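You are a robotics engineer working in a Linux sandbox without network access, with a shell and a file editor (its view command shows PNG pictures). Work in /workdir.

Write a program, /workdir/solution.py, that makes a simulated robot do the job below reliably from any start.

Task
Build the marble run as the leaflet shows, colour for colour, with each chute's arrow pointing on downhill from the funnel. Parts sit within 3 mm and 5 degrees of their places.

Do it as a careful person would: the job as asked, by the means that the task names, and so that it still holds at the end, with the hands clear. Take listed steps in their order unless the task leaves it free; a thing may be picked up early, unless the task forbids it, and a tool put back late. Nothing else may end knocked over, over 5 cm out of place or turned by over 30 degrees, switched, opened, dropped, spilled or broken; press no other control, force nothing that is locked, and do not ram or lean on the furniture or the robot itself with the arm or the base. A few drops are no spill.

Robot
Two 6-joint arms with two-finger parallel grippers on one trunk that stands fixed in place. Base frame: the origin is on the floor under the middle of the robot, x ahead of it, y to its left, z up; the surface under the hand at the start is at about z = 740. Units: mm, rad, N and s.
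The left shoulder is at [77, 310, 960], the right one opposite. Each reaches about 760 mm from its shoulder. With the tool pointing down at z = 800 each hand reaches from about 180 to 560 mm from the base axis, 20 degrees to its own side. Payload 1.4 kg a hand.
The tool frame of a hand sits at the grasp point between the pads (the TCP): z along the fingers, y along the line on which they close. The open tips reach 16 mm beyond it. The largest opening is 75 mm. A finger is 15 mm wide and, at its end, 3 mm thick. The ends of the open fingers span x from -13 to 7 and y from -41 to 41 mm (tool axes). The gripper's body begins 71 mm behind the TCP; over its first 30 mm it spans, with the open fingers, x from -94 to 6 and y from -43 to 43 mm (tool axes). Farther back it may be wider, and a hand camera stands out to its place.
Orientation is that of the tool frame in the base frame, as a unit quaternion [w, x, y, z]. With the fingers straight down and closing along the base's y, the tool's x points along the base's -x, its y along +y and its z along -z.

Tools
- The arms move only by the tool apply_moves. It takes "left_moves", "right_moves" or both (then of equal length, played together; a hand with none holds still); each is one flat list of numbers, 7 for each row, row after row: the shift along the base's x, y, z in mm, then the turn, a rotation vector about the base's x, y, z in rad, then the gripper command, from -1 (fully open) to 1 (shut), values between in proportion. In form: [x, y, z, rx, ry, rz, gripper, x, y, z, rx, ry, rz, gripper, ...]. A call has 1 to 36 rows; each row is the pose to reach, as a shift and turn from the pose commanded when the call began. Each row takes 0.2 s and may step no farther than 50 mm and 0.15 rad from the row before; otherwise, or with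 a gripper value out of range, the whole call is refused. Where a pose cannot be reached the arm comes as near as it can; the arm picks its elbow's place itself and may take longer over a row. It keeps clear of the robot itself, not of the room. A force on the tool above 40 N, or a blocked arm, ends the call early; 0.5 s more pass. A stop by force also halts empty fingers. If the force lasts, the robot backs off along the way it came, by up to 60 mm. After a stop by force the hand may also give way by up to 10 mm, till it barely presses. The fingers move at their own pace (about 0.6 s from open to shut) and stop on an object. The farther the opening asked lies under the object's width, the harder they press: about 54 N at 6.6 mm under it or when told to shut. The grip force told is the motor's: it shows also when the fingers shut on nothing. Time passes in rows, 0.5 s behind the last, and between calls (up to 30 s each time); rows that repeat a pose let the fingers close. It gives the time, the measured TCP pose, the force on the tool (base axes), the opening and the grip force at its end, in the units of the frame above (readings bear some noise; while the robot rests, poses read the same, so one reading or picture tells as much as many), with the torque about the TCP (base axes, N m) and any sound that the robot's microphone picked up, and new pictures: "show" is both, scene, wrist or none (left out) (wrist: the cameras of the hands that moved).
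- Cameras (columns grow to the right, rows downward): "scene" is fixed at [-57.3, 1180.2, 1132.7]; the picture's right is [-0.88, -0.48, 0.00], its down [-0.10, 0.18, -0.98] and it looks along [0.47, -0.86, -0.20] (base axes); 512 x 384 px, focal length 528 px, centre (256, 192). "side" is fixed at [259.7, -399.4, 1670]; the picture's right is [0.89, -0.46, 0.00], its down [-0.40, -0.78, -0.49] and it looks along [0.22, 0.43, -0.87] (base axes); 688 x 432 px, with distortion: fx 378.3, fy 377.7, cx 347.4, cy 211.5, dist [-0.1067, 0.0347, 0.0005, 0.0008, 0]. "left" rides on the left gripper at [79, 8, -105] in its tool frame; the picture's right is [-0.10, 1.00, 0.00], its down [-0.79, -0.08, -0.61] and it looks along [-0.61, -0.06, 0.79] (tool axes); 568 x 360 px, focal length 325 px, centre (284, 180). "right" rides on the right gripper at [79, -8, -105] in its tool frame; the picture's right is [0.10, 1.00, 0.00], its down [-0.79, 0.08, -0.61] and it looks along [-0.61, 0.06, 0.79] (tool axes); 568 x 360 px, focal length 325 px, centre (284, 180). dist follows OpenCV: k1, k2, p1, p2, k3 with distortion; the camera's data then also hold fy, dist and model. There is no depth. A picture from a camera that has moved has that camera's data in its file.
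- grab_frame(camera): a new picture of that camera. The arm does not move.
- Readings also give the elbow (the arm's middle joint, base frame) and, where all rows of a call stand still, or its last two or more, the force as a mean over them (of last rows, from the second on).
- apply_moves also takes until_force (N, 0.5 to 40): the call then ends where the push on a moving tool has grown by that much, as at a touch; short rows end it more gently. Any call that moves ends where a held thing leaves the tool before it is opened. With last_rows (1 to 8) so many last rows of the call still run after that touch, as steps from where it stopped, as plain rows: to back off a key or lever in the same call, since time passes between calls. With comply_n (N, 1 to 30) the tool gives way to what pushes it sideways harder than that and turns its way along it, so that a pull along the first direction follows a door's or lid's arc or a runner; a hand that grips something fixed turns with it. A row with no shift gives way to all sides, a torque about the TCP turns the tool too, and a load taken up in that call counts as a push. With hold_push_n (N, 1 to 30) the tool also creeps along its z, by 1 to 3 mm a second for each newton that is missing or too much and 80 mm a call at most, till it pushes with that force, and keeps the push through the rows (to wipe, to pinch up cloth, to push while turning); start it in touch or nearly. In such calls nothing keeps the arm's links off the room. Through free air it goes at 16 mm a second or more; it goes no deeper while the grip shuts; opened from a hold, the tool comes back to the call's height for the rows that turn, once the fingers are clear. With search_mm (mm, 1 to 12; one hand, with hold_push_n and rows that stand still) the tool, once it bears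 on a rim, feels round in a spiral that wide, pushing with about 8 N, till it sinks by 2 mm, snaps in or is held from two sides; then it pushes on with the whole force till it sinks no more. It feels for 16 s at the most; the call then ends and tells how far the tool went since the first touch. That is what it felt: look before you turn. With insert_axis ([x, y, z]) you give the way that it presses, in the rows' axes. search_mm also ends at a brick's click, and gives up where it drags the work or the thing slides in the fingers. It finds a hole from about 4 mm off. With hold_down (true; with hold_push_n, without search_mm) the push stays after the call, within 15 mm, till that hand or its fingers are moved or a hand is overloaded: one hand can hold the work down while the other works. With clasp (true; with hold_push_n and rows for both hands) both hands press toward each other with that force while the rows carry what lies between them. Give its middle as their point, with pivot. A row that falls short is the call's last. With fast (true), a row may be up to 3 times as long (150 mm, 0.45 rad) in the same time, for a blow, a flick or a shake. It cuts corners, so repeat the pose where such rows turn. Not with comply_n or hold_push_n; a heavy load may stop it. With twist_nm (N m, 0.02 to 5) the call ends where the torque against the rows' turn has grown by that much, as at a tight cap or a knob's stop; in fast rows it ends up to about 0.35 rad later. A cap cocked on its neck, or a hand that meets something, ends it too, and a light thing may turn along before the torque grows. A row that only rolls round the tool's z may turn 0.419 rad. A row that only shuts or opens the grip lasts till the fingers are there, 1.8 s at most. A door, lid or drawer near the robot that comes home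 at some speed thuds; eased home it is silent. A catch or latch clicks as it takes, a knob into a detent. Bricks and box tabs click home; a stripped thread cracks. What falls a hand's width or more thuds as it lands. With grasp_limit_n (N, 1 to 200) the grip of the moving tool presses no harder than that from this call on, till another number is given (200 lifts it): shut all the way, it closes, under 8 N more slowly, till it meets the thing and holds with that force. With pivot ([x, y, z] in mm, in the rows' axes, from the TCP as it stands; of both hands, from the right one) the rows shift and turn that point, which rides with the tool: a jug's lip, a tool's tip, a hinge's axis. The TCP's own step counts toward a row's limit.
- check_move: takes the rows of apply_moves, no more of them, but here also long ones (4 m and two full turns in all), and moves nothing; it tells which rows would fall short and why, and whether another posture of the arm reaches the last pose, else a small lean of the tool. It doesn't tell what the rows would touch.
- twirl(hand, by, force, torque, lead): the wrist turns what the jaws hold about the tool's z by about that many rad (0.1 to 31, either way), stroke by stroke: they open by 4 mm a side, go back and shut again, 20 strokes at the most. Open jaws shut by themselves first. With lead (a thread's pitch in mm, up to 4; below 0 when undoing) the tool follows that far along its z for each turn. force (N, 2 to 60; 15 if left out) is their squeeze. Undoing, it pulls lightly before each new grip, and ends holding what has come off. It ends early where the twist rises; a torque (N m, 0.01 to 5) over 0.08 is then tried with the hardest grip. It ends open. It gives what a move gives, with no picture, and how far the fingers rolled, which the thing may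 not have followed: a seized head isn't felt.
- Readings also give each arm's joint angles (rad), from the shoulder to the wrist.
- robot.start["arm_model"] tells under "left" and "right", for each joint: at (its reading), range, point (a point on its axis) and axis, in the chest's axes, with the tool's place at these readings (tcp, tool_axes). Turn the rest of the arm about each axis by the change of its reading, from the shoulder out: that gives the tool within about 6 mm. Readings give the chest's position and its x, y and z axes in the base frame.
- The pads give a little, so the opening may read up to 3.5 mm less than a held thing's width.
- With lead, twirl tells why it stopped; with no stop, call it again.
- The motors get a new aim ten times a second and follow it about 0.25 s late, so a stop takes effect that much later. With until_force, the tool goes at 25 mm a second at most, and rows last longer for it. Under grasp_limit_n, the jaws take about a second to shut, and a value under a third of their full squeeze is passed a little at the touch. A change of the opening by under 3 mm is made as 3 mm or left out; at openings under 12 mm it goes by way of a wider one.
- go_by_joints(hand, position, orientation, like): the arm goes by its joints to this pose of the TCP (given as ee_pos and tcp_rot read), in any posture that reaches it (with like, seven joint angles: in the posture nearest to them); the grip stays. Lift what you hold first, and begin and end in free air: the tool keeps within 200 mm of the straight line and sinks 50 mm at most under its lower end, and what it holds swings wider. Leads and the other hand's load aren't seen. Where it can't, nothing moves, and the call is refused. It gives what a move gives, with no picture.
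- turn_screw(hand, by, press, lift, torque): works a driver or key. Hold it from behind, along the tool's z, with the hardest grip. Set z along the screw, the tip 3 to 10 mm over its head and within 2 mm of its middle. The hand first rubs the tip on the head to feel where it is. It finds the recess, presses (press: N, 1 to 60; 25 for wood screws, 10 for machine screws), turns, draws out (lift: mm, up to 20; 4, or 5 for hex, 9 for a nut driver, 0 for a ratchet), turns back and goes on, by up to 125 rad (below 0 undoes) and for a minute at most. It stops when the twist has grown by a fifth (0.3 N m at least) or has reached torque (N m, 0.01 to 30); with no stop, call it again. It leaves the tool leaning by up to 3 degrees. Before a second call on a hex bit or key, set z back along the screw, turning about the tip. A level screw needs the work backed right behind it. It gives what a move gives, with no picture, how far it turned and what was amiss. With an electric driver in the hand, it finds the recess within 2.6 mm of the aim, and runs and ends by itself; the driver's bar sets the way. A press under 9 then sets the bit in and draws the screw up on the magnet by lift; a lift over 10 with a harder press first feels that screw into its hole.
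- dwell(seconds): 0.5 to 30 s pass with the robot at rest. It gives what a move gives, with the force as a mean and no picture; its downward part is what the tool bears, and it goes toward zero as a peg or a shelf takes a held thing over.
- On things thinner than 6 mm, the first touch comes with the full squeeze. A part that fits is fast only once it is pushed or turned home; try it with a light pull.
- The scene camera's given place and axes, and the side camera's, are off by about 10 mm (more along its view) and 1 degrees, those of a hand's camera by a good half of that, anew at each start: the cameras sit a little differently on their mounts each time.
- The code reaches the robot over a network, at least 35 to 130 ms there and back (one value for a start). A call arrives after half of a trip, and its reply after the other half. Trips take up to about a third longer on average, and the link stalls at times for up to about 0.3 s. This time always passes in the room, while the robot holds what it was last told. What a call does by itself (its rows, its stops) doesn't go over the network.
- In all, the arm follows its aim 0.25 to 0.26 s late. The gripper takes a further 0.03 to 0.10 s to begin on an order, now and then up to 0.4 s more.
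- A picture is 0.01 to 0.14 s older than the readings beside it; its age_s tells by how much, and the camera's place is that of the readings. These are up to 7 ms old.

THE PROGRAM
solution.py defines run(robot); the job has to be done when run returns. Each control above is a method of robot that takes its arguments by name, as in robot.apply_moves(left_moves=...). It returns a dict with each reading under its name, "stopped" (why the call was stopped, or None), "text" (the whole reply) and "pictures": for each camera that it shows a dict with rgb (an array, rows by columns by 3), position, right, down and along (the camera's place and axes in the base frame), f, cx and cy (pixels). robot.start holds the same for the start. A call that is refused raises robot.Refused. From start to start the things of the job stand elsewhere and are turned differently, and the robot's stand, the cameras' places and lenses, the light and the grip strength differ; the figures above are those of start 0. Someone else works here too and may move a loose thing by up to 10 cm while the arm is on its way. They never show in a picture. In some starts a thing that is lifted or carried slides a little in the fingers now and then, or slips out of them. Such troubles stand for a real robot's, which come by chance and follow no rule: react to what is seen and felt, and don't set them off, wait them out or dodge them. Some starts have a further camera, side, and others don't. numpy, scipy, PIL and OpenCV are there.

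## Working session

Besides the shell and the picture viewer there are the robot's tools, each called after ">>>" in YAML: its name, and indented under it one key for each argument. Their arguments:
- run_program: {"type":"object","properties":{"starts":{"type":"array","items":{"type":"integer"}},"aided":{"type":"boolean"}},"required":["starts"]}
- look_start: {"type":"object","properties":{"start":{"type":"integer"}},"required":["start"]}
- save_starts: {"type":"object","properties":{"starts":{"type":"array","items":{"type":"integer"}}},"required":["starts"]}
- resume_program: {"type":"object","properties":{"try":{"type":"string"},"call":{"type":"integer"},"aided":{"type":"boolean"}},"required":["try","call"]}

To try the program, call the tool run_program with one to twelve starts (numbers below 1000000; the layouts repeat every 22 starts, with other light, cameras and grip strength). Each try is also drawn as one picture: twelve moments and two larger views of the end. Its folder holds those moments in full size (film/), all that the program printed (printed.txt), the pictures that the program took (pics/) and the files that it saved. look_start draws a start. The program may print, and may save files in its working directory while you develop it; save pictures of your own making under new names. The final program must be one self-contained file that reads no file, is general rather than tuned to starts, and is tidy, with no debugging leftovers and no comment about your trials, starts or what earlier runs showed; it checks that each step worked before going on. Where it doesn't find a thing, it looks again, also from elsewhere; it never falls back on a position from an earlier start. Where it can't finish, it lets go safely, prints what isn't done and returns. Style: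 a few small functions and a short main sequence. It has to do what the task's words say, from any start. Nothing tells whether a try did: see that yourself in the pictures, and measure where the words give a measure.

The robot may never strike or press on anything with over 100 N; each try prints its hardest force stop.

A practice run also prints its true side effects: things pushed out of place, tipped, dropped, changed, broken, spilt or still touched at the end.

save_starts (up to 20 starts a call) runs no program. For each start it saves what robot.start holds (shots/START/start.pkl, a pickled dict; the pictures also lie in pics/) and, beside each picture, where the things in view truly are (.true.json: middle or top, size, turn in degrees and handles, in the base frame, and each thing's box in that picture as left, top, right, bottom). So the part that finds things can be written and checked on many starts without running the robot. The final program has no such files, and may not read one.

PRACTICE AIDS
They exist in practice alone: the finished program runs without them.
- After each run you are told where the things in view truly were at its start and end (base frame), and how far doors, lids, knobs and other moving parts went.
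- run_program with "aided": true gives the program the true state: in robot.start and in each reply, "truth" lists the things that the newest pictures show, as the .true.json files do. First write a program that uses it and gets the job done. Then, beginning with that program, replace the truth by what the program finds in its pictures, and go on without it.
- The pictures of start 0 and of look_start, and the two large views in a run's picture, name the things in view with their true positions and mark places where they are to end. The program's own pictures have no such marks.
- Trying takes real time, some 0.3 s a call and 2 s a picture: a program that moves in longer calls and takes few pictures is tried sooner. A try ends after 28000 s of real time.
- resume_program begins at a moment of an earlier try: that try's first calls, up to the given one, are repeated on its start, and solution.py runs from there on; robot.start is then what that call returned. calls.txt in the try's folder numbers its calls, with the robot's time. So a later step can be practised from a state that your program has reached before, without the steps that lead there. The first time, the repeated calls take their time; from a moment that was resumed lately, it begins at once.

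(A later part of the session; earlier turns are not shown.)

```bash
cd /workdir && cat src/b_vision.py
```

```text
# ---------------------------------------------------------------- pictures

# For each colour, rows of weights on a pixel's log(rgb + 0.05), rgb and 1: the best row wins.
COLOURS = {
    "red": [(7, -7.8, -11.3, 31.9, -55.3, 56.1, -33.2)],
    "orange": [(18.1, 10.4, -36.2, -33.7, -61.3, 133.1, -29.3),
               (-2.9, 10.1, -24.7, 39.8, -27.9, 27.1, -46.9)],
    "yellow": [(4.2, 28.2, -51.1, -51.7, -43.3, 157, -51.1),
               (-5.4, 34.8, -35.6, -34.3, 24.8, 30.1, -20.7)],
    "green": [(-11.1, 44.3, -32.3, -75.9, -0.5, 82.6, 4)],
    "teal": [(-19.7, 31.5, -11.5, -74.7, 0.2, 72.7, 7.9)],
    "blue": [(-12.7, 11.8, 3.3, -47.7, -71, 113.6, 13.5)],
    "purple": [(4.7, -4.3, -1.9, -38.1, -90.6, 134.8, 2.5)],
    "pink": [(7, -0.7, -10.2, 4.9, -106.4, 118.1, -8.5),
             (-10.5, 40.8, -38.4, 10.9, -149, 173.5, -22.7)],
    "pale": [(0.4, 15.5, -14.7, -54.7, -32.7, 93.3, 9.9),
             (-1.1, 17.3, -19.9, -25, -48.8, 87, -9.1)],
    "table": [(3.6, 21.1, -25.4, -43.8, -55.7, 89.9, 4.9),
              (-0.7, 17.1, -19.8, -26.2, -48.2, 86.3, -8.4),
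              (1.5, 13.3, -4.9, -12, -31.7, 2.2, 25.9),
              (0, 0, 0, 0, 0, 0, 0)],
}
SHADE = {name: i for i, name in enumerate(COLOURS)}
DARK, FAVOUR = 0.24, 30
FOCAL, NEAREST, CENTRE, SIZE = 324.8, 8.0, np.array([283.5, 179.5]), np.array([568, 360])

# A piece of a thing as drawn; points on its visible outline, hollow on the rim of a tube's dark
# opening; and how well the thing shows in a picture.
Patch = namedtuple("Patch", "distance thing shade pixels points")
Outline = namedtuple("Outline", "points pixels normals shades hollow")
Match = namedtuple("Match", "area share fill bare edges support")


def to_pixels(points):
    return CENTRE + FOCAL * points[..., :2] / np.maximum(points[..., 2:], 1)


def sample(image, pixels, outside=None):
    border = cv2.BORDER_REPLICATE if outside is None else cv2.BORDER_CONSTANT
    return cv2.remap(image, pixels.astype(np.float32), None, cv2.INTER_LINEAR,
                     borderMode=border, borderValue=outside or 0)


def across(image, pixels, normals, steps):
    return sample(image, pixels[:, None] + steps[:, None] * normals[:, None])


def grown(mask, size):
    return cv2.dilate(np.uint8(mask), np.ones((size, size), np.uint8)) > 0


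def classify(rgb):
    """For each colour, a map of how likely the pixels are to have it."""
    soft = cv2.GaussianBlur(rgb, (0, 0), 0.7).reshape(-1, 3).T
    features = np.vstack([np.log(soft + 0.05), soft, np.ones_like(soft[:1])])
    scores = [np.float32(rows) @ features for rows in COLOURS.values()]
    highest = np.vstack(scores).max(0)
    odds = np.array([np.exp(np.maximum(score - highest, -30)).sum(0) for score in scores])
    return (odds / odds.sum(0)).reshape(-1, *rgb.shape[:2])


def finger_edges(mount, gap):
    """Points on the fingers' outlines, and their normals in the picture."""
    counts = (24, 3, 2, 10, 18) if gap > 20 else (0, 0, 2, 10, 18)
    points = along(FINGER, counts)
    ahead = points + 0.01 * np.repeat(np.diff(FINGER, axis=0), counts, 0)
    points, ahead = both_fingers(points, gap), both_fingers(ahead, gap)
    tangents = to_pixels(moved(inverse(mount), ahead)) - to_pixels(moved(inverse(mount), points))
    return points, tangents[:, ::-1] * (1, -1) / norm(tangents, axis=1)[:, None]


def contrast(slopes, pixels, normals):
    return norm(sum(sample(slopes[i], pixels) * normals[..., i, None] for i in (X, Y)), axis=-1)


def brightness_slopes(rgb):
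    soft = cv2.GaussianBlur(np.sqrt(rgb.astype(np.float32) / 255), (0, 0), 1.0)
    return cv2.Sobel(soft, -1, 1, 0) / 8, cv2.Sobel(soft, -1, 0, 1) / 8


def best_mount_shift(nominal, shots, depth):
    """The sideways shift of a camera that best explains the fingers' edges, after its score."""
    shifts, score = grid(np.arange(-14, 14.1, 0.7), np.arange(-14, 14.1, 0.7), (depth,)), 0
    for gap, slopes in shots:
        points, normals = finger_edges(nominal, gap)
        pixels = to_pixels(moved(inverse(nominal), points) - shifts[:, None])
        edge = contrast(slopes, pixels, normals)
        score = score + (edge / (edge + 0.02)).mean(1)
    return score.max(), tuple(shifts[score.argmax()])


def seen_finger_edges(mount, gap, slopes, reach):
    """Points on the fingers' outlines, the pixels of the edges near them, normals and weights."""
    points, normals = finger_edges(mount, gap)
    pixels, steps = to_pixels(moved(inverse(mount), points)), np.arange(-reach, reach + 0.1, 0.25)
    edge = contrast(slopes, pixels[:, None] + steps[:, None] * normals[:, None], normals[:, None])
    peak = edge.max(1)
    ridge = np.maximum(edge - 0.7 * peak[:, None], 1e-9)
    offsets = ridge @ steps / ridge.sum(1)
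    return points, pixels + offsets[:, None] * normals, normals, peak / (peak + 0.02)


def find_mount(side, pictures):
    """Where the hand camera really sits, from the fingers in pictures at several openings."""
    nominal, shots = nominal_mount(side), [(gap, brightness_slopes(rgb)) for gap, rgb in pictures]

    def misfit(change, points, pixels, normals, weights):
        drawn = to_pixels(moved(inverse(nominal @ twist(change)), points))
        errors = 2 * weights * ((drawn - pixels) * normals).sum(1)
        softened = np.sign(errors) * np.sqrt(np.log1p(errors ** 2)) / 2
        return np.r_[softened, change / np.repeat((6, 0.01), 3)]

    _, offset = max(best_mount_shift(nominal, shots, depth) for depth in range(-20, 21, 2))
    change = np.r_[offset, 0, 0, 0]
    for reach in (4, 2.5, 2.5):
        edges = [seen_finger_edges(nominal @ twist(change), *shot, reach) for shot in shots]
        change = least_squares(misfit, change, x_scale=np.repeat((1, 0.005), 3), max_nfev=15,
                               args=tuple(map(np.concatenate, zip(*edges)))).x
    return nominal @ twist(change)


def finger_mask(mount, gap):
    mask = np.zeros(SIZE[::-1], np.uint8)
    fingers = both_fingers(np.vstack([FINGER, [(5.8, 23.7, -64), (-70, 2, -64)]]), gap)
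    rail = np.array([(9, -70, -62), (9, 70, -62), (-60, 70, -66), (-60, -70, -66.0)])
    for corners in np.split(fingers, 2) + [rail]:
        cv2.fillPoly(mask, [np.rint(to_pixels(moved(inverse(mount), corners))).astype(np.int32)], 1)
    return grown(mask, 7)


def border(patch, label):
    """Rows for points along the edge of a patch: the point, its normal as drawn, and the label."""
    sides = np.roll(patch.pixels, -1, 0) - patch.pixels
    lengths = np.maximum(norm(sides, axis=1), 1e-6)
    ends = np.cumsum(lengths)
    spacing = max(8 if patch.shade == SHADE["pale"] else 3, ends[-1] / 500)
    steps = np.arange(0, ends[-1] - 1e-3, spacing)
    i = np.searchsorted(ends, steps, "right")
    back = ((ends[i] - steps) / lengths[i])[:, None]
    points = patch.points[i] * back + np.roll(patch.points, -1, 0)[i] * (1 - back)
    return np.c_[points, sides[i, ::-1] * (1, -1) / lengths[i, None], np.full(len(i), label)]


class View:
    """A picture of a hand camera, and the comparison of things with it."""

    def __init__(self, arm, rgb):
        self.arm, rgb = arm, rgb.astype(np.float32) / 255
        self.light, self.shades = rgb ** 2.2, classify(rgb)
        self.hidden = finger_mask(arm.mount, arm.gap)
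        brightness = cv2.blur(rgb, (3, 3)).max(2)
        usual = np.median(brightness[~self.hidden])
        self.dark = np.float32((brightness < DARK * usual) & ~self.hidden)
        self.patches = self.labels = None

    @property
    def camera(self):
        return self.arm.pose @ self.arm.mount

    def draw(self, things):
        """Paints the things' pieces from back to front; labels tells the piece at each pixel."""
        to_camera, self.patches = inverse(self.camera), []
        for thing in things:
            for colour, points in thing.visible_pieces():
                seen = moved(to_camera, points)
                pixels = CENTRE + FOCAL * seen[:, :2] / np.maximum(seen[:, 2:], NEAREST)
                overlaps = (pixels.max(0) > 0).all() and (pixels.min(0) < SIZE).all()
                if overlaps and seen[:, Z].max() > NEAREST:
                    hull = cv2.convexHull(pixels.astype(np.float32), returnPoints=False)[:, 0]
                    distance = np.inf if colour == "pale" else norm(seen.mean(0))
                    patch = Patch(distance, thing, SHADE[colour], pixels[hull], points[hull])
                    self.patches.append(patch)
        self.patches.sort(key=lambda patch: -patch.distance)
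        self.labels = np.full(SIZE[::-1], -1, np.int16)
        for label, patch in enumerate(self.patches):
            corners = np.rint(patch.pixels * 16).astype(np.int32)
            cv2.fillConvexPoly(self.labels, corners, label, shift=4)
        self.painted = np.array([patch.shade for patch in self.patches] + [-1])

    def expect(self, things):
        """Favours, among the parts' colours, those drawn nearby: shade and gloss falsify them."""
        self.draw(things)
        painted, colours = self.painted[self.labels], self.shades[:SHADE["pale"]]
        nearby = [grown(painted == shade, 41) for shade in range(len(colours))]
        favoured = colours * (1 + FAVOUR * np.float32(nearby))
        colours[:] = favoured * (colours.sum(0) / favoured.sum(0))

    def owned(self, things):
        return np.array([patch.thing in things for patch in self.patches] + [False])

    def outline(self, thing):
        """Where the drawn thing borders on something farther back of another colour."""
        borders = [border(self.patches[i], i) for i in np.flatnonzero(self.owned([thing]))]
        rows = np.vstack([np.zeros((0, 6))] + borders)
        seen = moved(inverse(self.camera), rows[:, :3])
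        pixels = to_pixels(seen)
        inside = ((pixels > 5) & (pixels < SIZE - 6)).all(1) & (seen[:, Z] > 5 * NEAREST)
        pixels, normals, label = pixels[inside], rows[inside, 3:5], rows[inside, 5].astype(int)
        inner, edge, outer = (tuple(np.rint(pixels + step * normals).astype(int).T[::-1])
                              for step in (-1.5, 0, 2.5))
        inner, outer, shades = self.labels[inner], self.labels[outer], self.painted[label]
        keep = (self.owned([thing])[inner] & (self.painted[inner] == shades) & (outer < label)
                & (self.painted[outer] != shades) & ~self.hidden[edge])
        points = rows[inside, :3][keep]
        hollow = moved(inverse(thing.pose), points)[:, Z] > STOREY + SPIGOT - 0.1
        return Outline(points, pixels[keep], normals[keep], shades[keep], hollow)

    def edges(self, outline, reach):
        """How far outside each outline point its colour really ends, and whether it does."""
        pixels, normals = outline.pixels, outline.normals
        if not len(pixels):
            return np.zeros(0), np.zeros(0, bool)
        steps, width = np.arange(-reach - 3, reach + 3.1, 0.5), 6
        shade = np.zeros((len(pixels), len(steps) + 1), np.float32)
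        for index in np.unique(outline.shades):
            own = outline.shades == index
            shade[own, 1:] = across(self.shades[index], pixels[own], normals[own], steps)
        opening = across(self.dark, pixels, normals, steps) * outline.hollow[:, None]
        shade[:, 1:] = np.maximum(shade[:, 1:], opening)
        sums, i = np.cumsum(shade, 1), np.arange(width, len(steps) - width)
        drops = (sums[:, i] - sums[:, i - width] - sums[:, i + width + 1] + sums[:, i + 1]) / width
        best = np.argmax(drops * (1 - 0.3 * (steps[i] / reach) ** 2), 1)
        offsets = steps[i][best]
        offsets += self.sharpest_step(outline, offsets)
        offsets += self.middle_of_step(outline, offsets)
        return offsets, drops[np.arange(len(best)), best] > 0.4

    def scale(self, outline):
        """The pixels to a millimetre at each outline point."""
        return FOCAL / norm(outline.points - self.camera[:3, 3], axis=1)

    def profiles(self, outline, offsets, steps):
        middles = outline.pixels + offsets[:, None] * outline.normals
        return across(self.light, middles, outline.normals, steps)

    def sharpest_step(self, outline, offsets):
        """How far on the light changes most: a glossy flank loses its colour before it ends."""
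        steps = np.arange(-3, 6.1, 0.5)
        light, steps = np.sqrt(self.profiles(outline, offsets, steps)), steps[2:-2]
        likely = np.where(steps > 0, 1 + self.scale(outline)[:, None], 1.5)
        changes = norm(light[:, 4:] - light[:, :-4], axis=2)
        return steps[np.argmax(changes / (1 + (steps / likely) ** 2), 1)]

    def middle_of_step(self, outline, offsets):
        """How far on the light is half way from what is inside to what is outside."""
        light = self.profiles(outline, offsets, np.arange(-2.5, 2.6, 0.25))
        light = light - light[:, -2:].mean(1, keepdims=True)
        step = light[:, :2].mean(1, keepdims=True)
        share = np.clip((light * step).sum(2) / ((step * step).sum(2) + 1e-8), 0, 1)
        return 0.25 * (share.sum(1) - share[:, [0, -1]].mean(1)) - 2.5

    def sensitivity(self, outline):
        """How far each outline point moves outward in the picture with a twist of its thing."""
        camera = self.camera
        seen = moved(inverse(camera), outline.points)
        slope = np.c_[outline.normals, -(outline.normals * seen[:, :2]).sum(1) / seen[:, Z]]
        slope = (slope * FOCAL / seen[:, 2:]) @ camera[:3, :3].T
        return np.c_[slope, np.cross(outline.points, slope)]

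    def biases(self, outline):
        """How far, in pixels, blur may shift a whole outline, and shade its top and its bottom."""
        upward, scale = outline.normals @ self.camera[Z, :2], self.scale(outline)
        return np.c_[np.full(len(scale), 0.2), 0.5 * scale * np.maximum(upward, 0),
                     0.35 * scale * np.maximum(-upward, 0)]

    def best_shift(self, things, radius):
        """The shift in pixels that brings the drawn things best onto their colours."""
        coloured = self.owned(things) & (self.painted != SHADE["pale"])
        pixels = np.argwhere(coloured[self.labels] & ~self.hidden)
        pixels = pixels[::len(pixels) // 500 + 1]
        shades = self.painted[self.labels[tuple(pixels.T)]]
        shifts = grid(*[np.arange(-radius, radius + 1, 3)] * 2)
        scores = -0.1 * (len(pixels) + 1) * (norm(shifts, axis=1) / radius) ** 2
        for index in np.unique(shades):
            image = np.where(self.hidden, np.float32(0.5), self.shades[index])
            scores += sample(image, pixels[shades == index, ::-1] + shifts[:, None], 0.5).sum(1)
        return shifts[scores.argmax()]

    def match(self, thing):
        """How much of the drawn thing is visible, has its colour, is bare and has its edges."""
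        visible = self.owned([thing])[self.labels] & ~self.hidden
        rows, columns = np.nonzero(visible)
        own = self.shades[self.painted[self.labels[visible]], rows, columns]
        lit = 1 - self.dark[visible]
        background = [SHADE["table"]] + [SHADE["pale"]] * (thing.kind != "base")
< truncated lines 286-506 >
...                 if as_good and in_place(pose, goal, part.kind):
                        self.put(part, pose, SEATED, self.base)
                        part.place = place

    def forget(self, thing):
        for axis in (0, 1):
            self.covariance = np.delete(self.covariance, self.span(thing), axis)
        self.things.remove(thing)
        self.lost.add((thing.colour, thing.kind))
        if thing.carrier is not None:
            self.dropped.add((thing.colour, thing.kind))

    def tumbled(self, thing):
        """Whether a loose part lies, or may have come down the wrong way up."""
        dropped = (thing.colour, thing.kind) in self.dropped
        return thing in self.loose() and (dropped or not upright(thing.pose))

    def parts(self, colour, kind):
        return [thing for thing in self.things if (thing.colour, thing.kind) == (colour, kind)]

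    def missing(self, colour, kind):
        return len(self.parts(colour, kind)) < STOCK[colour, kind]

    def loose(self):
        return [thing for thing in self.things if thing.carrier is None and thing is not self.base]

    def covered(self, part):
        """Whether another part's foot is in or just above one of its tubes."""
        tops = moved(part.pose, FEET[part.kind] + (0, 0, STOREY))
        return any(norm(tops - foot, axis=1).min() < 15
                   for other in self.things if other is not self.base
                   for foot in moved(other.pose, FEET[other.kind]))

    def complete(self):
        return self.base is not None and len(self.things) > sum(STOCK.values())

    def seated(self, place):
        return next((thing for thing in self.things if thing.place == place), None)

    def update(self, view):
        """Brings all estimates in line with a new picture."""
        self.pictures += 1
        self.age(view.arm)
        view.expect(self.things)
        posterior = self.track(view, 30 if view.arm.located else 72)
        if (self.base is None or self.base_in_doubt(view)) and self.find_base(view):
            posterior = self.track(view, 12)
        if self.base is not None and view.arm.located and self.recheck(view) | self.discover(view):
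            posterior = self.fit_all(view, ROUGH_TO_FINE[2:])
        self.covariance = posterior
        self.check_arrows(view)
        self.adopt(view)

    def age(self, arm):
        """Allows for what may have changed since the last picture."""
        self.loosen(arm, arm.drift())
        for member in self.arms + self.things:
            member.change = 0 * member.change
        for thing in self.things:
            if thing.place is not None:
                self.put(thing, self.base.pose @ seat(thing.place), SEATED, self.base)
            elif thing.carrier is None:
                self.loosen(thing, spread(0.4, 0, 0, 0.004))
            else:
                self.put(thing, thing.carrier.pose @ thing.held, in_fingers(thing), thing.carrier)

    def fit_all(self, view, reaches, shifts=None):
        members = self.arms + self.things
        return fit(view, self.things, self.things, members, self.covariance, reaches, shifts)

    def track(self, view, radius):
        view.draw(self.things)
        standing = [thing for thing in self.things if thing.carrier is not view.arm]
        offset = view.best_shift(standing, radius)
        self.fit_all(view, (8,), {thing: offset * (thing in standing) for thing in self.things})
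        return self.fit_all(view, ((20,) if radius > 40 else ()) + ROUGH_TO_FINE)

    def refit(self, view, thing, pose, covariance):
        """The pose and match of one thing, fitted alone from a guess. It is left as it was."""
        before = thing.local, thing.change
        thing.local = pose if thing.carrier is None else inverse(thing.carrier.pose) @ pose
        thing.change = np.zeros(6)
        scene = self.things + [thing] * (thing not in self.things)
        fit(view, scene, [thing], [thing], covariance, ROUGH_TO_FINE)
        view.draw(scene)
        result = thing.pose, view.match(thing)
        thing.local, thing.change = before
        view.draw(self.things)
        return result

    def base_in_doubt(self, view):
        """Whether the base doesn't show where it is thought to be, though it ought to."""
        view.draw(self.things)
        match = view.match(self.base)
        view.arm.located |= shows(match)
        witnessed = any(shows(view.match(thing), 0.6) for thing in self.things if thing.place)
        excused = witnessed or match.area < 4000 or match.edges < 40
        return not shows(match, 0.35) and not (view.arm.located and excused)

    def find_base(self, view):
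        """Searches the whole table for the base; at an arm's first sight of it, also for how far
        its wrist is off its reading. Tells whether it has been found."""
        base, arm, options = self.base or Thing("white", "base", np.eye(4)), view.arm, []
        wrist = arm.first_spread()[3 + WRIST] / JOINT_ERROR[WRIST] ** 2
        for lean in (0,) if arm.located else (-0.1, -0.05, 0, 0.05, 0.1):
            arm.correct(lean * wrist)
            options.append((*likeliest_base(view), lean))
            arm.correct(-lean * wrist)
        votes, pose, lean = max(options, key=lambda option: option[0])
        if votes < 2 or (arm.located and not shows(self.refit(view, base, pose, RESTING)[1])):
            return False
        arm.correct(lean * wrist)
        arm.change = arm.change + lean * wrist
        self.base, arm.located = base, True
        self.put(base, pose, RESTING)
        return True

    def recheck(self, view):
        """Follows the parts that aren't where they were thought to be, or gives them up."""
        view.draw(self.things)
        changed = False
        for thing, match in [(thing, view.match(thing)) for thing in self.things]:
            if thing.carrier is view.arm:
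                changed |= self.follow_load(view, thing, match)
            elif self.tumbled(thing) and judged(match) and self.follow_fallen(view, thing, match):
                changed = True
            elif shows(match, 0.4 if match.fill > 0.85 else 0.5):
                thing.seen = self.pictures
            elif judged(match) and thing is not self.base:
                changed |= self.follow(view, thing, match)
        return changed

    def follow_load(self, view, part, match):
        """Takes the way a part sits in the fingers anew when it is first seen there or has slid."""
        pose, covariance = part.pose, 9 * in_fingers(part, 0.03)
        if match.support < 0.85 and pose[Z, 3] > part.rim - 5:
            fits = [self.refit(view, part, guess, covariance) for guess in slipped_poses(part)]
            scored = [(better.support - norm(difference(pose, part.pose) * UNLIKELY), pose)
                      for pose, better in fits if better.edges > 0.6 * match.edges]
            score, pose = max(scored, key=lambda entry: entry[0], default=(0, pose))
            if score > match.support + 0.1:
                self.put(part, pose, in_fingers(part), view.arm)
                return True
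        if part.seen < 0:
            part.held = part.local
        part.seen = self.pictures
        return False

    def follow_fallen(self, view, part, match):
        """Takes another way for a fallen part to lie if that fits the picture clearly better."""
        fits = [self.refit(view, part, guess, RESTING) for guess in lookalike_poses(part)]
        pose, better = max(fits, key=lambda fit: fit[1].support * fit[1].fill * shows(fit[1]))
        if not shows(better, max(0.6, match.support + 0.08)) or better.edges < 0.7 * match.edges:
            return False
        self.put(part, pose, RESTING)
        part.seen = self.pictures
        return True

    def follow(self, view, thing, match):
        """Seeks a part near where it should be; forgets it if the picture shows it isn't there."""
        resting = thing.carrier is None and (thing.pose[Z, Z] > 0.99 or not upright(thing.pose))
        free = match.share > 0.4 and match.edges > 40 and not self.covered(thing)
        for covariance in [RESTING] * int(resting) + [ANYHOW] * int(free):
            pose, better = self.refit(view, thing, thing.pose, covariance)
            sunk = thing.place is not None and pose[Z, 3] < thing.pose[Z, 3] - 4
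            clearer = shows(better, max(0.65, match.support + 0.3))
            if clearer and better.edges > 0.6 * match.edges and not sunk:
                if thing.place and not in_place(pose, self.goal(thing.place), thing.kind):
                    thing.place, thing.carrier, thing.rim = None, None, TABLE
                self.put(thing, pose, covariance, thing.carrier)
                thing.seen = self.pictures
                return True
        gone = match.bare > 0.45 and match.fill < 0.3 and match.share > 0.15
        wrong = match.share > 0.6 and match.fill < 0.8 and thing.carrier is None
        if match.support < 0.3 and (gone or wrong):
            self.forget(thing)
            return True
        return False

    def discover(self, view):
        """Looks for parts in the patches of colour that no known thing accounts for."""
        changed = False
        view.draw(self.things)
        for colour in sorted({colour for colour, _ in STOCK}):
            image = view.unexplained(colour)
            _, blobs, stats, middles = cv2.connectedComponentsWithStats(np.uint8(image > 0))
            for blob in 1 + np.argsort(-stats[1:, cv2.CC_STAT_AREA])[:5]:
                spot = view.on_level(middles[blob], TABLE + 28)
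                if spot is None or norm(spot[:2]) > 900:
                    continue
                area = (image[blobs == blob] > 0).sum()
                if area * (norm(spot - view.camera[:3, 3]) / FOCAL) ** 2 > 600 and area > 120:
                    changed |= self.identify(view, colour, image, spot)
                    view.draw(self.things)
                    image = view.unexplained(colour)
        return changed

    def hypotheses(self, view, colour, image, spot):
        """What a patch may be, the likelier first: kinds with their poses, and a covariance."""
        kinds = [kind for shade, kind in STOCK if shade == colour]
        missing = [kind for kind in kinds if self.missing(colour, kind)]
        yield [(kind, pose) for kind in kinds
               for pose in guesses(view, kind, np.eye(4), image, spot)], RESTING
        built_in = [(kind, self.goal(place)) for kind in missing
                    for place in self.empty_places(colour, kind)]
        yield [(kind, pose) for kind, pose in built_in
               if view.votes(image, pose[None], core_points(kind))[0] > 0.3], ANYHOW / 25
        fallen = [(kind, pose) for kind in missing if (colour, kind) in self.lost
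                  for attitude in FALLEN[kind]
                  for pose in guesses(view, kind, attitude, image, spot)]
        yield fallen, RESTING
        yield fallen, ANYHOW / 9

    def identify(self, view, colour, image, spot):
        """Takes in the part that best explains a patch of colour, if one does."""
        for choices, covariance in self.hypotheses(view, colour, image, spot):
            found = []
            for kind, guess in choices:
                thing = Thing(colour, kind, np.eye(4))
                pose, match = self.refit(view, thing, guess, covariance)
                if shows(match, 0.6 if self.missing(colour, kind) else 0.75) and match.edges > 20:
                    score = match.support ** 2 * match.fill * match.edges ** 0.5
                    found.append((score, thing, pose, match))
            if found:
                _, thing, pose, match = max(found, key=lambda entry: entry[0])
                clear = match.share > (0.65 if upright(pose) else 0.85)
                return clear and self.admit(thing, pose, covariance)
        return False

    def admit(self, thing, pose, covariance):
        """Takes in a new part, in place of the one longest unseen if its stock is complete."""
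        if not self.missing(thing.colour, thing.kind):
            stale = [other for other in self.parts(thing.colour, thing.kind)
                     if other in self.loose() and other.seen < self.pictures]
            if not stale:
                return False
            self.forget(min(stale, key=lambda other: other.seen))
        self.put(thing, pose, covariance)
        thing.seen = self.pictures
        return True

    def check_arrows(self, view):
        """Gathers evidence on which way the troughs of the loose chutes slope."""
        chutes = [part for part in self.loose() if part.kind == "chute" and part.pose[Z, Z] > 0.9]
        for sign in (1, -1):
            view.draw(self.things)
            for chute in chutes:
                match = view.match(chute)
                chute.arrow += sign * match.support * match.edges
            for chute in chutes:
                chute.local = chute.local @ turn(Z, np.pi)
        for chute in chutes:
            if chute.arrow < 0:
                chute.arrow = -chute.arrow
                self.put(chute, chute.pose @ turn(Z, np.pi), RESTING)


def likeliest_base(view):
    """The most votes that the sockets' and the tray's colours give a pose, and that pose."""
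    poses = (shift(grid(np.arange(400, 800, 12), np.arange(-300, 300, 12), (TABLE,)))[:, None]
             @ turn(Z, np.radians(np.arange(0, 360, 10)))).reshape(-1, 4, 4)
    maps = np.where(view.hidden, 0, 2 * view.shades - 1).astype(np.float32)
    marks = [(SHADE[name], lathe([(11, 20)], *at)[::12]) for name, at in SOCKETS.items()]
    marks.append((SHADE["pale"], grid((-80, 0, 80), (-80, 0, 80), (6,))))
    votes = sum(view.votes(maps[shade], poses, points) for shade, points in marks)
    return votes.max(), poses[votes.argmax()]


@lru_cache(None)
def core_points(kind):
    return np.vstack([lathe([(0.8 * r, z)], x, y)[::8] for x, y, z, r, _ in DRUMS[kind]])


def guesses(view, kind, attitude, image, spot):
    """The likeliest poses near a spot for a part in this attitude, either way round."""
    symmetric = kind != "chute" and abs(attitude[Z, Z]) > 0.99
    yaws = np.radians(np.arange(0, 1 if symmetric else 360, 10))
    centred = on_table(kind, attitude @ shift((0, 0, -29)))
    offsets = np.arange(-60, 61, 4 if symmetric else 6)
    spots = grid(offsets + spot[X], offsets + spot[Y], (0,))
    poses = shift(spots)[:, None] @ turn(Z, yaws) @ centred
    votes = view.votes(image, poses.reshape(-1, 4, 4), core_points(kind)).reshape(poses.shape[:2])
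    best, yaw = np.unravel_index(votes.argmax(), votes.shape)
    if votes.max() < 0.45:
        return []
    return [poses[best, yaw]] + ([] if symmetric else [poses[best, (yaw + 18) % 36]])


def in_place(pose, goal, kind):
    """Whether a part at this pose has gone all the way down into its place."""
    off = moved(inverse(goal) @ pose, FEET[kind]) - FEET[kind]
    return (-6 < off[:, Z].min() and off[:, Z].max() < 2.4 and norm(off[:, :2], axis=1).max() < 5
            and pose[Z, Z] > np.cos(0.06))
```

```bash
cd /workdir && sed -n 284,510p src/b_vision.py
```

```text
        lit = 1 - self.dark[visible]
        background = [SHADE["table"]] + [SHADE["pale"]] * (thing.kind != "base")
        bare = lit @ sum(self.shades[shade][visible] for shade in background)
        outline = self.outline(thing)
        offsets, found = self.edges(outline, 4)
        found &= abs(offsets) < 1.2 + np.where(outline.hollow, 1.1, 0.5) * self.scale(outline)
        area, edges = np.maximum(lit, own).sum(), len(found)
        share = self.votes(np.float32(visible), thing.pose[None], core_points(thing.kind))[0]
        return Match(area, share, own.sum() / max(area, 1), bare / max(area, 1), edges,
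                     found.sum() / max(edges, 1))

    def unexplained(self, colour):
        """A map: 1 where the colour shows but isn't drawn, 0 where it may be covered, else -1."""
        painted = self.painted[self.labels]
        drawn = grown(painted == SHADE[colour], 7)
        free = np.uint8((self.shades[SHADE[colour]] > 0.5) & ~drawn & ~self.hidden)
        free = cv2.morphologyEx(free, cv2.MORPH_OPEN, np.ones((3, 3), np.uint8)) > 0
        covered = self.hidden | drawn | ((painted >= 0) & (painted != SHADE["pale"]))
        return np.select([free, covered], [1, 0], -1).astype(np.float32)

    def votes(self, image, poses, points):
        """The mean of a map over the points, for each pose."""
        seen = moved((inverse(self.camera) @ poses).astype(np.float32), np.float32(points))
        return np.concatenate([sample(image, to_pixels(some), 0.0).mean(1)
                               for some in np.array_split(seen, len(seen) // 30000 + 1)])

    def on_level(self, pixel, height):
        """Where the line of sight through a pixel meets a level plane, if it does."""
        camera = self.camera
        ray = camera[:3, :3] @ np.r_[(pixel - CENTRE) / FOCAL, 1]
        return camera[:3, 3] + ray * (height - camera[Z, 3]) / ray[Z] if ray[Z] < -0.08 else None


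# ---------------------------------------------------------------- the world

STOCK = Counter(place[:2] for place in PLACES)
# How far, in pixels, edges are sought in the rounds of a fit, and how much blur swells an outline.
ROUGH_TO_FINE, SWELL = (14, 9, 5, 3, 2), 0.17

# The attitudes in which each kind can lie on the table when it isn't upright.
FALLEN = {
    "column": [turn(Y, np.pi / 2), turn(Y, np.pi)],
    "turret": [turn(Y, 1.24), turn(Y, np.pi / 2), turn(Y, 2.23)],
    "funnel": [turn(Y, 1.1), turn(Y, np.pi)],
    "chute": [turn(Y, np.pi / 2) @ turn(Z, np.pi / 2), turn(Y, np.pi / 2) @ turn(Z, -np.pi / 2),
              turn(Y, np.pi)],
}


def spread(level, height, tilt, yaw):
    """The covariance of a thing's pose."""
    return np.diag(np.square([level, level, height, tilt, tilt, yaw]))


RESTING, SEATED = spread(20, 0.4, 0.004, 0.3), spread(0.6, 0.3, 0.004, 0.005)
RELEASED, ANYHOW = spread(0.8, 3, 0.03, 0.01), spread(15, 15, 0.3, 0.3)

# How far each kind turns in the fingers, about the tool's axes.
WOBBLE = {"column": (0.025, 0.008, 0.025), "turret": (0.025, 0.008, 0.025),
          "funnel": (0.06, 0.03, 0.06), "chute": (0.04, 0.03, 0.04)}
# What each mm and rad by which a held part would have slid counts against believing it.
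UNLIKELY = np.repeat((0.008, 0.5), 3)


def in_fingers(thing, swing=0.0):
    """The covariance of a held part's pose: it may shift a little and turn about the pads."""
    axes, contact = thing.carrier.pose[:3, :3], (thing.carrier.pose - thing.pose)[:3, 3]
    turns = np.add(WOBBLE[thing.kind], (0, swing, 0))
    modes = [(*way, 0, 0, 0) for way in 1.5 * np.eye(3)]
    modes += [(*np.cross(contact, axis), *axis) for axis in (axes * turns).T]
    return np.transpose(modes) @ modes


def slipped_poses(thing):
    """Poses that a held part may have slid or turned into."""
    pose, hand = thing.pose, thing.carrier.pose
    poses = [hand @ turn(Y, swing) @ thing.local for swing in (0, -0.2, 0.2, -0.4, 0.4)]
    if thing.kind == "chute":
        tube = shift((np.copysign(55, inverse(thing.local)[X, 3]), 0, 0))
        poses += [pose @ tube @ turn(Z, yaw) @ inverse(tube) for yaw in (-0.15, 0.15)]
    return poses + [raised(pose, -8)]


def lying(pose):
    return abs(pose[Z, Z]) < 0.9


def lookalike_poses(thing):
    """Poses in which a part that has tumbled would look much the same."""
    pose, axis = thing.pose, Z if lying(thing.pose) else X
    middle = shift(moved(pose, [(0, 0, 29)])[0]) @ turn(Z, np.arctan2(pose[Y, axis], pose[X, axis]))
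    return [on_table(thing.kind, middle @ turn(Z, yaw) @ attitude @ shift((0, 0, -29)))
            for attitude in [np.eye(4)] + FALLEN[thing.kind] if lying(pose) or not lying(attitude)
            for yaw in (0, np.pi)]


def carriers(member):
    return [] if member is None else [member] + carriers(member.carrier)


def measure(view, subjects, members, reach, shifts):
    """For each subject whose edges are found: how the members move it before the camera, how that
    moves its outline, how far the outline is off its edges, and by what it may be so anyway."""
    motions = [member.motion() for member in members]
    for thing in subjects:
        outline, chain = view.outline(thing), carriers(thing)
        if shifts:
            offsets = outline.normals @ shifts[thing]
            found = np.ones(len(offsets), bool)
        else:
            offsets, found = view.edges(outline, reach)
        if found.sum() > 4:
            link = np.hstack([motion * ((member in chain) - (member is view.arm))
                              for member, motion in zip(members, motions)])
            yield (link, view.sensitivity(outline)[found], offsets[found] - SWELL,
                   view.biases(outline)[found])


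def robust_step(terms, prior, change, noise):
    """The step that best fits the measurements, and the covariance after it. The estimate has
    already left its prior by change; edges that stay far off count less and less."""
    step = 0 * change
    for _ in range(3):
        information, pull = 0 * prior, 0 * change
        for link, rows, offsets, biases in terms:
            weights = 1 / (3 * (noise ** 2 + (offsets - rows @ (link @ step)) ** 2))[:, None]
            share = np.linalg.solve(biases.T @ (weights * biases) + np.eye(3),
                                    biases.T @ (weights * rows))
            weighted = weights * (rows - biases @ share)
            information += link.T @ (weighted.T @ rows) @ link
            pull += link.T @ (weighted.T @ offsets)
        posterior = np.linalg.solve(np.eye(len(step)) + prior @ information, prior)
        step = posterior @ (pull + information @ change) - change
    return step, (posterior + posterior.T) / 2


def fit(view, scene, subjects, members, prior, reaches, shifts=None):
    """Moves the members (arms and things) so that the subjects' outlines meet their edges in the
    picture: an iterated Kalman update. Returns the members' new covariance."""
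    ends = np.cumsum([len(member.change) for member in members])
    for reach in reaches:
        view.draw(scene)
        terms = list(measure(view, subjects, members, reach, shifts))
        change = np.concatenate([member.change for member in members])
        step, posterior = robust_step(terms, prior, change, reach / 4)
        for member, share in zip(members, np.split(step, ends)):
            member.correct(share)
            member.change = member.change + share
    return posterior


def judged(match):
    return match.area > 150 and match.edges > 12


def shows(match, support=0.5):
    return judged(match) and match.fill > 0.6 and match.support > support


class World:
    """All that is known: the arms' errors and the things' poses, with their joint covariance."""

    def __init__(self, arms):
        self.arms, self.things, self.base, self.pictures = arms, [], None, 0
        self.lost, self.dropped = set(), set()
        self.covariance = block_diag(*[arm.first_spread() for arm in arms])

    def span(self, member):
        members = self.arms + self.things
        start = sum(len(other.change) for other in members[:members.index(member)])
        return slice(start, start + len(member.change))

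    def loosen(self, member, covariance):
        self.covariance[self.span(member), self.span(member)] += covariance

    def put(self, thing, pose, covariance, carrier=None):
        """Starts the estimate of a thing afresh."""
        if thing not in self.things:
            self.things.append(thing)
            self.covariance = np.pad(self.covariance, (0, 6))
        thing.carrier, thing.change = carrier, np.zeros(6)
        thing.local = thing.held = pose if carrier is None else inverse(carrier.pose) @ pose
        self.covariance[self.span(thing)] = self.covariance[:, self.span(thing)] = 0
        self.loosen(thing, covariance)

    def take(self, part, arm, hold, grip):
        """The fingers have closed on a part and have pushed this point of it to their middle."""
        aside = moved(inverse(arm.pose) @ part.pose, [grip])[0, Y]
        part.place, part.hold, part.rim, part.seen = None, hold, TABLE, -1
        self.put(part, shift(-aside * arm.pose[:3, Y]) @ part.pose, ANYHOW, arm)

    def let_go(self, part, place):
        pose = part.pose
        if place:
            self.put(part, turned_like(part.kind, self.goal(place), pose), RELEASED)
        elif upright(pose):
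            yaw = np.arctan2(pose[Y, X], pose[X, X])
            self.put(part, shift((*pose[:2, 3], TABLE)) @ turn(Z, yaw), RESTING / 25)
        else:
            self.put(part, on_table(part.kind, pose), RELEASED + RESTING / 25)

    def goal(self, place):
        """Where a part is to sit: on its place, as far off it as what it stands in is."""
        pose, offsets = self.base.pose @ seat(place), []
        for foot in moved(pose, FEET[place.kind]):
            below = [top - foot for thing in self.things if thing.place is not None
                     for top in moved(thing.pose, FEET[thing.kind] + (0, 0, STOREY))]
            offsets.append(next((offset for offset in below if norm(offset) < 5), np.zeros(3)))
        return shift(np.mean(offsets, 0)) @ pose

    def empty_places(self, colour, kind):
        return [place for place in PLACES if place[:2] == (colour, kind) and not self.seated(place)]

    def adopt(self, view):
        """Counts the parts that are seen to sit in a place as built in."""
        for part in self.loose():
            for place in self.empty_places(part.colour, part.kind):
                goal = turned_like(part.kind, self.goal(place), part.pose)
                if part.seen == self.pictures and near(part.pose, goal, 16, 0.3):
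                    part.rim = goal[Z, 3] + SPIGOT
                    pose, match = self.refit(view, part, goal, RELEASED)
                    as_good = match.support > view.match(part).support - 0.1
                    if as_good and in_place(pose, goal, part.kind):
                        self.put(part, pose, SEATED, self.base)
                        part.place = place

    def forget(self, thing):
```

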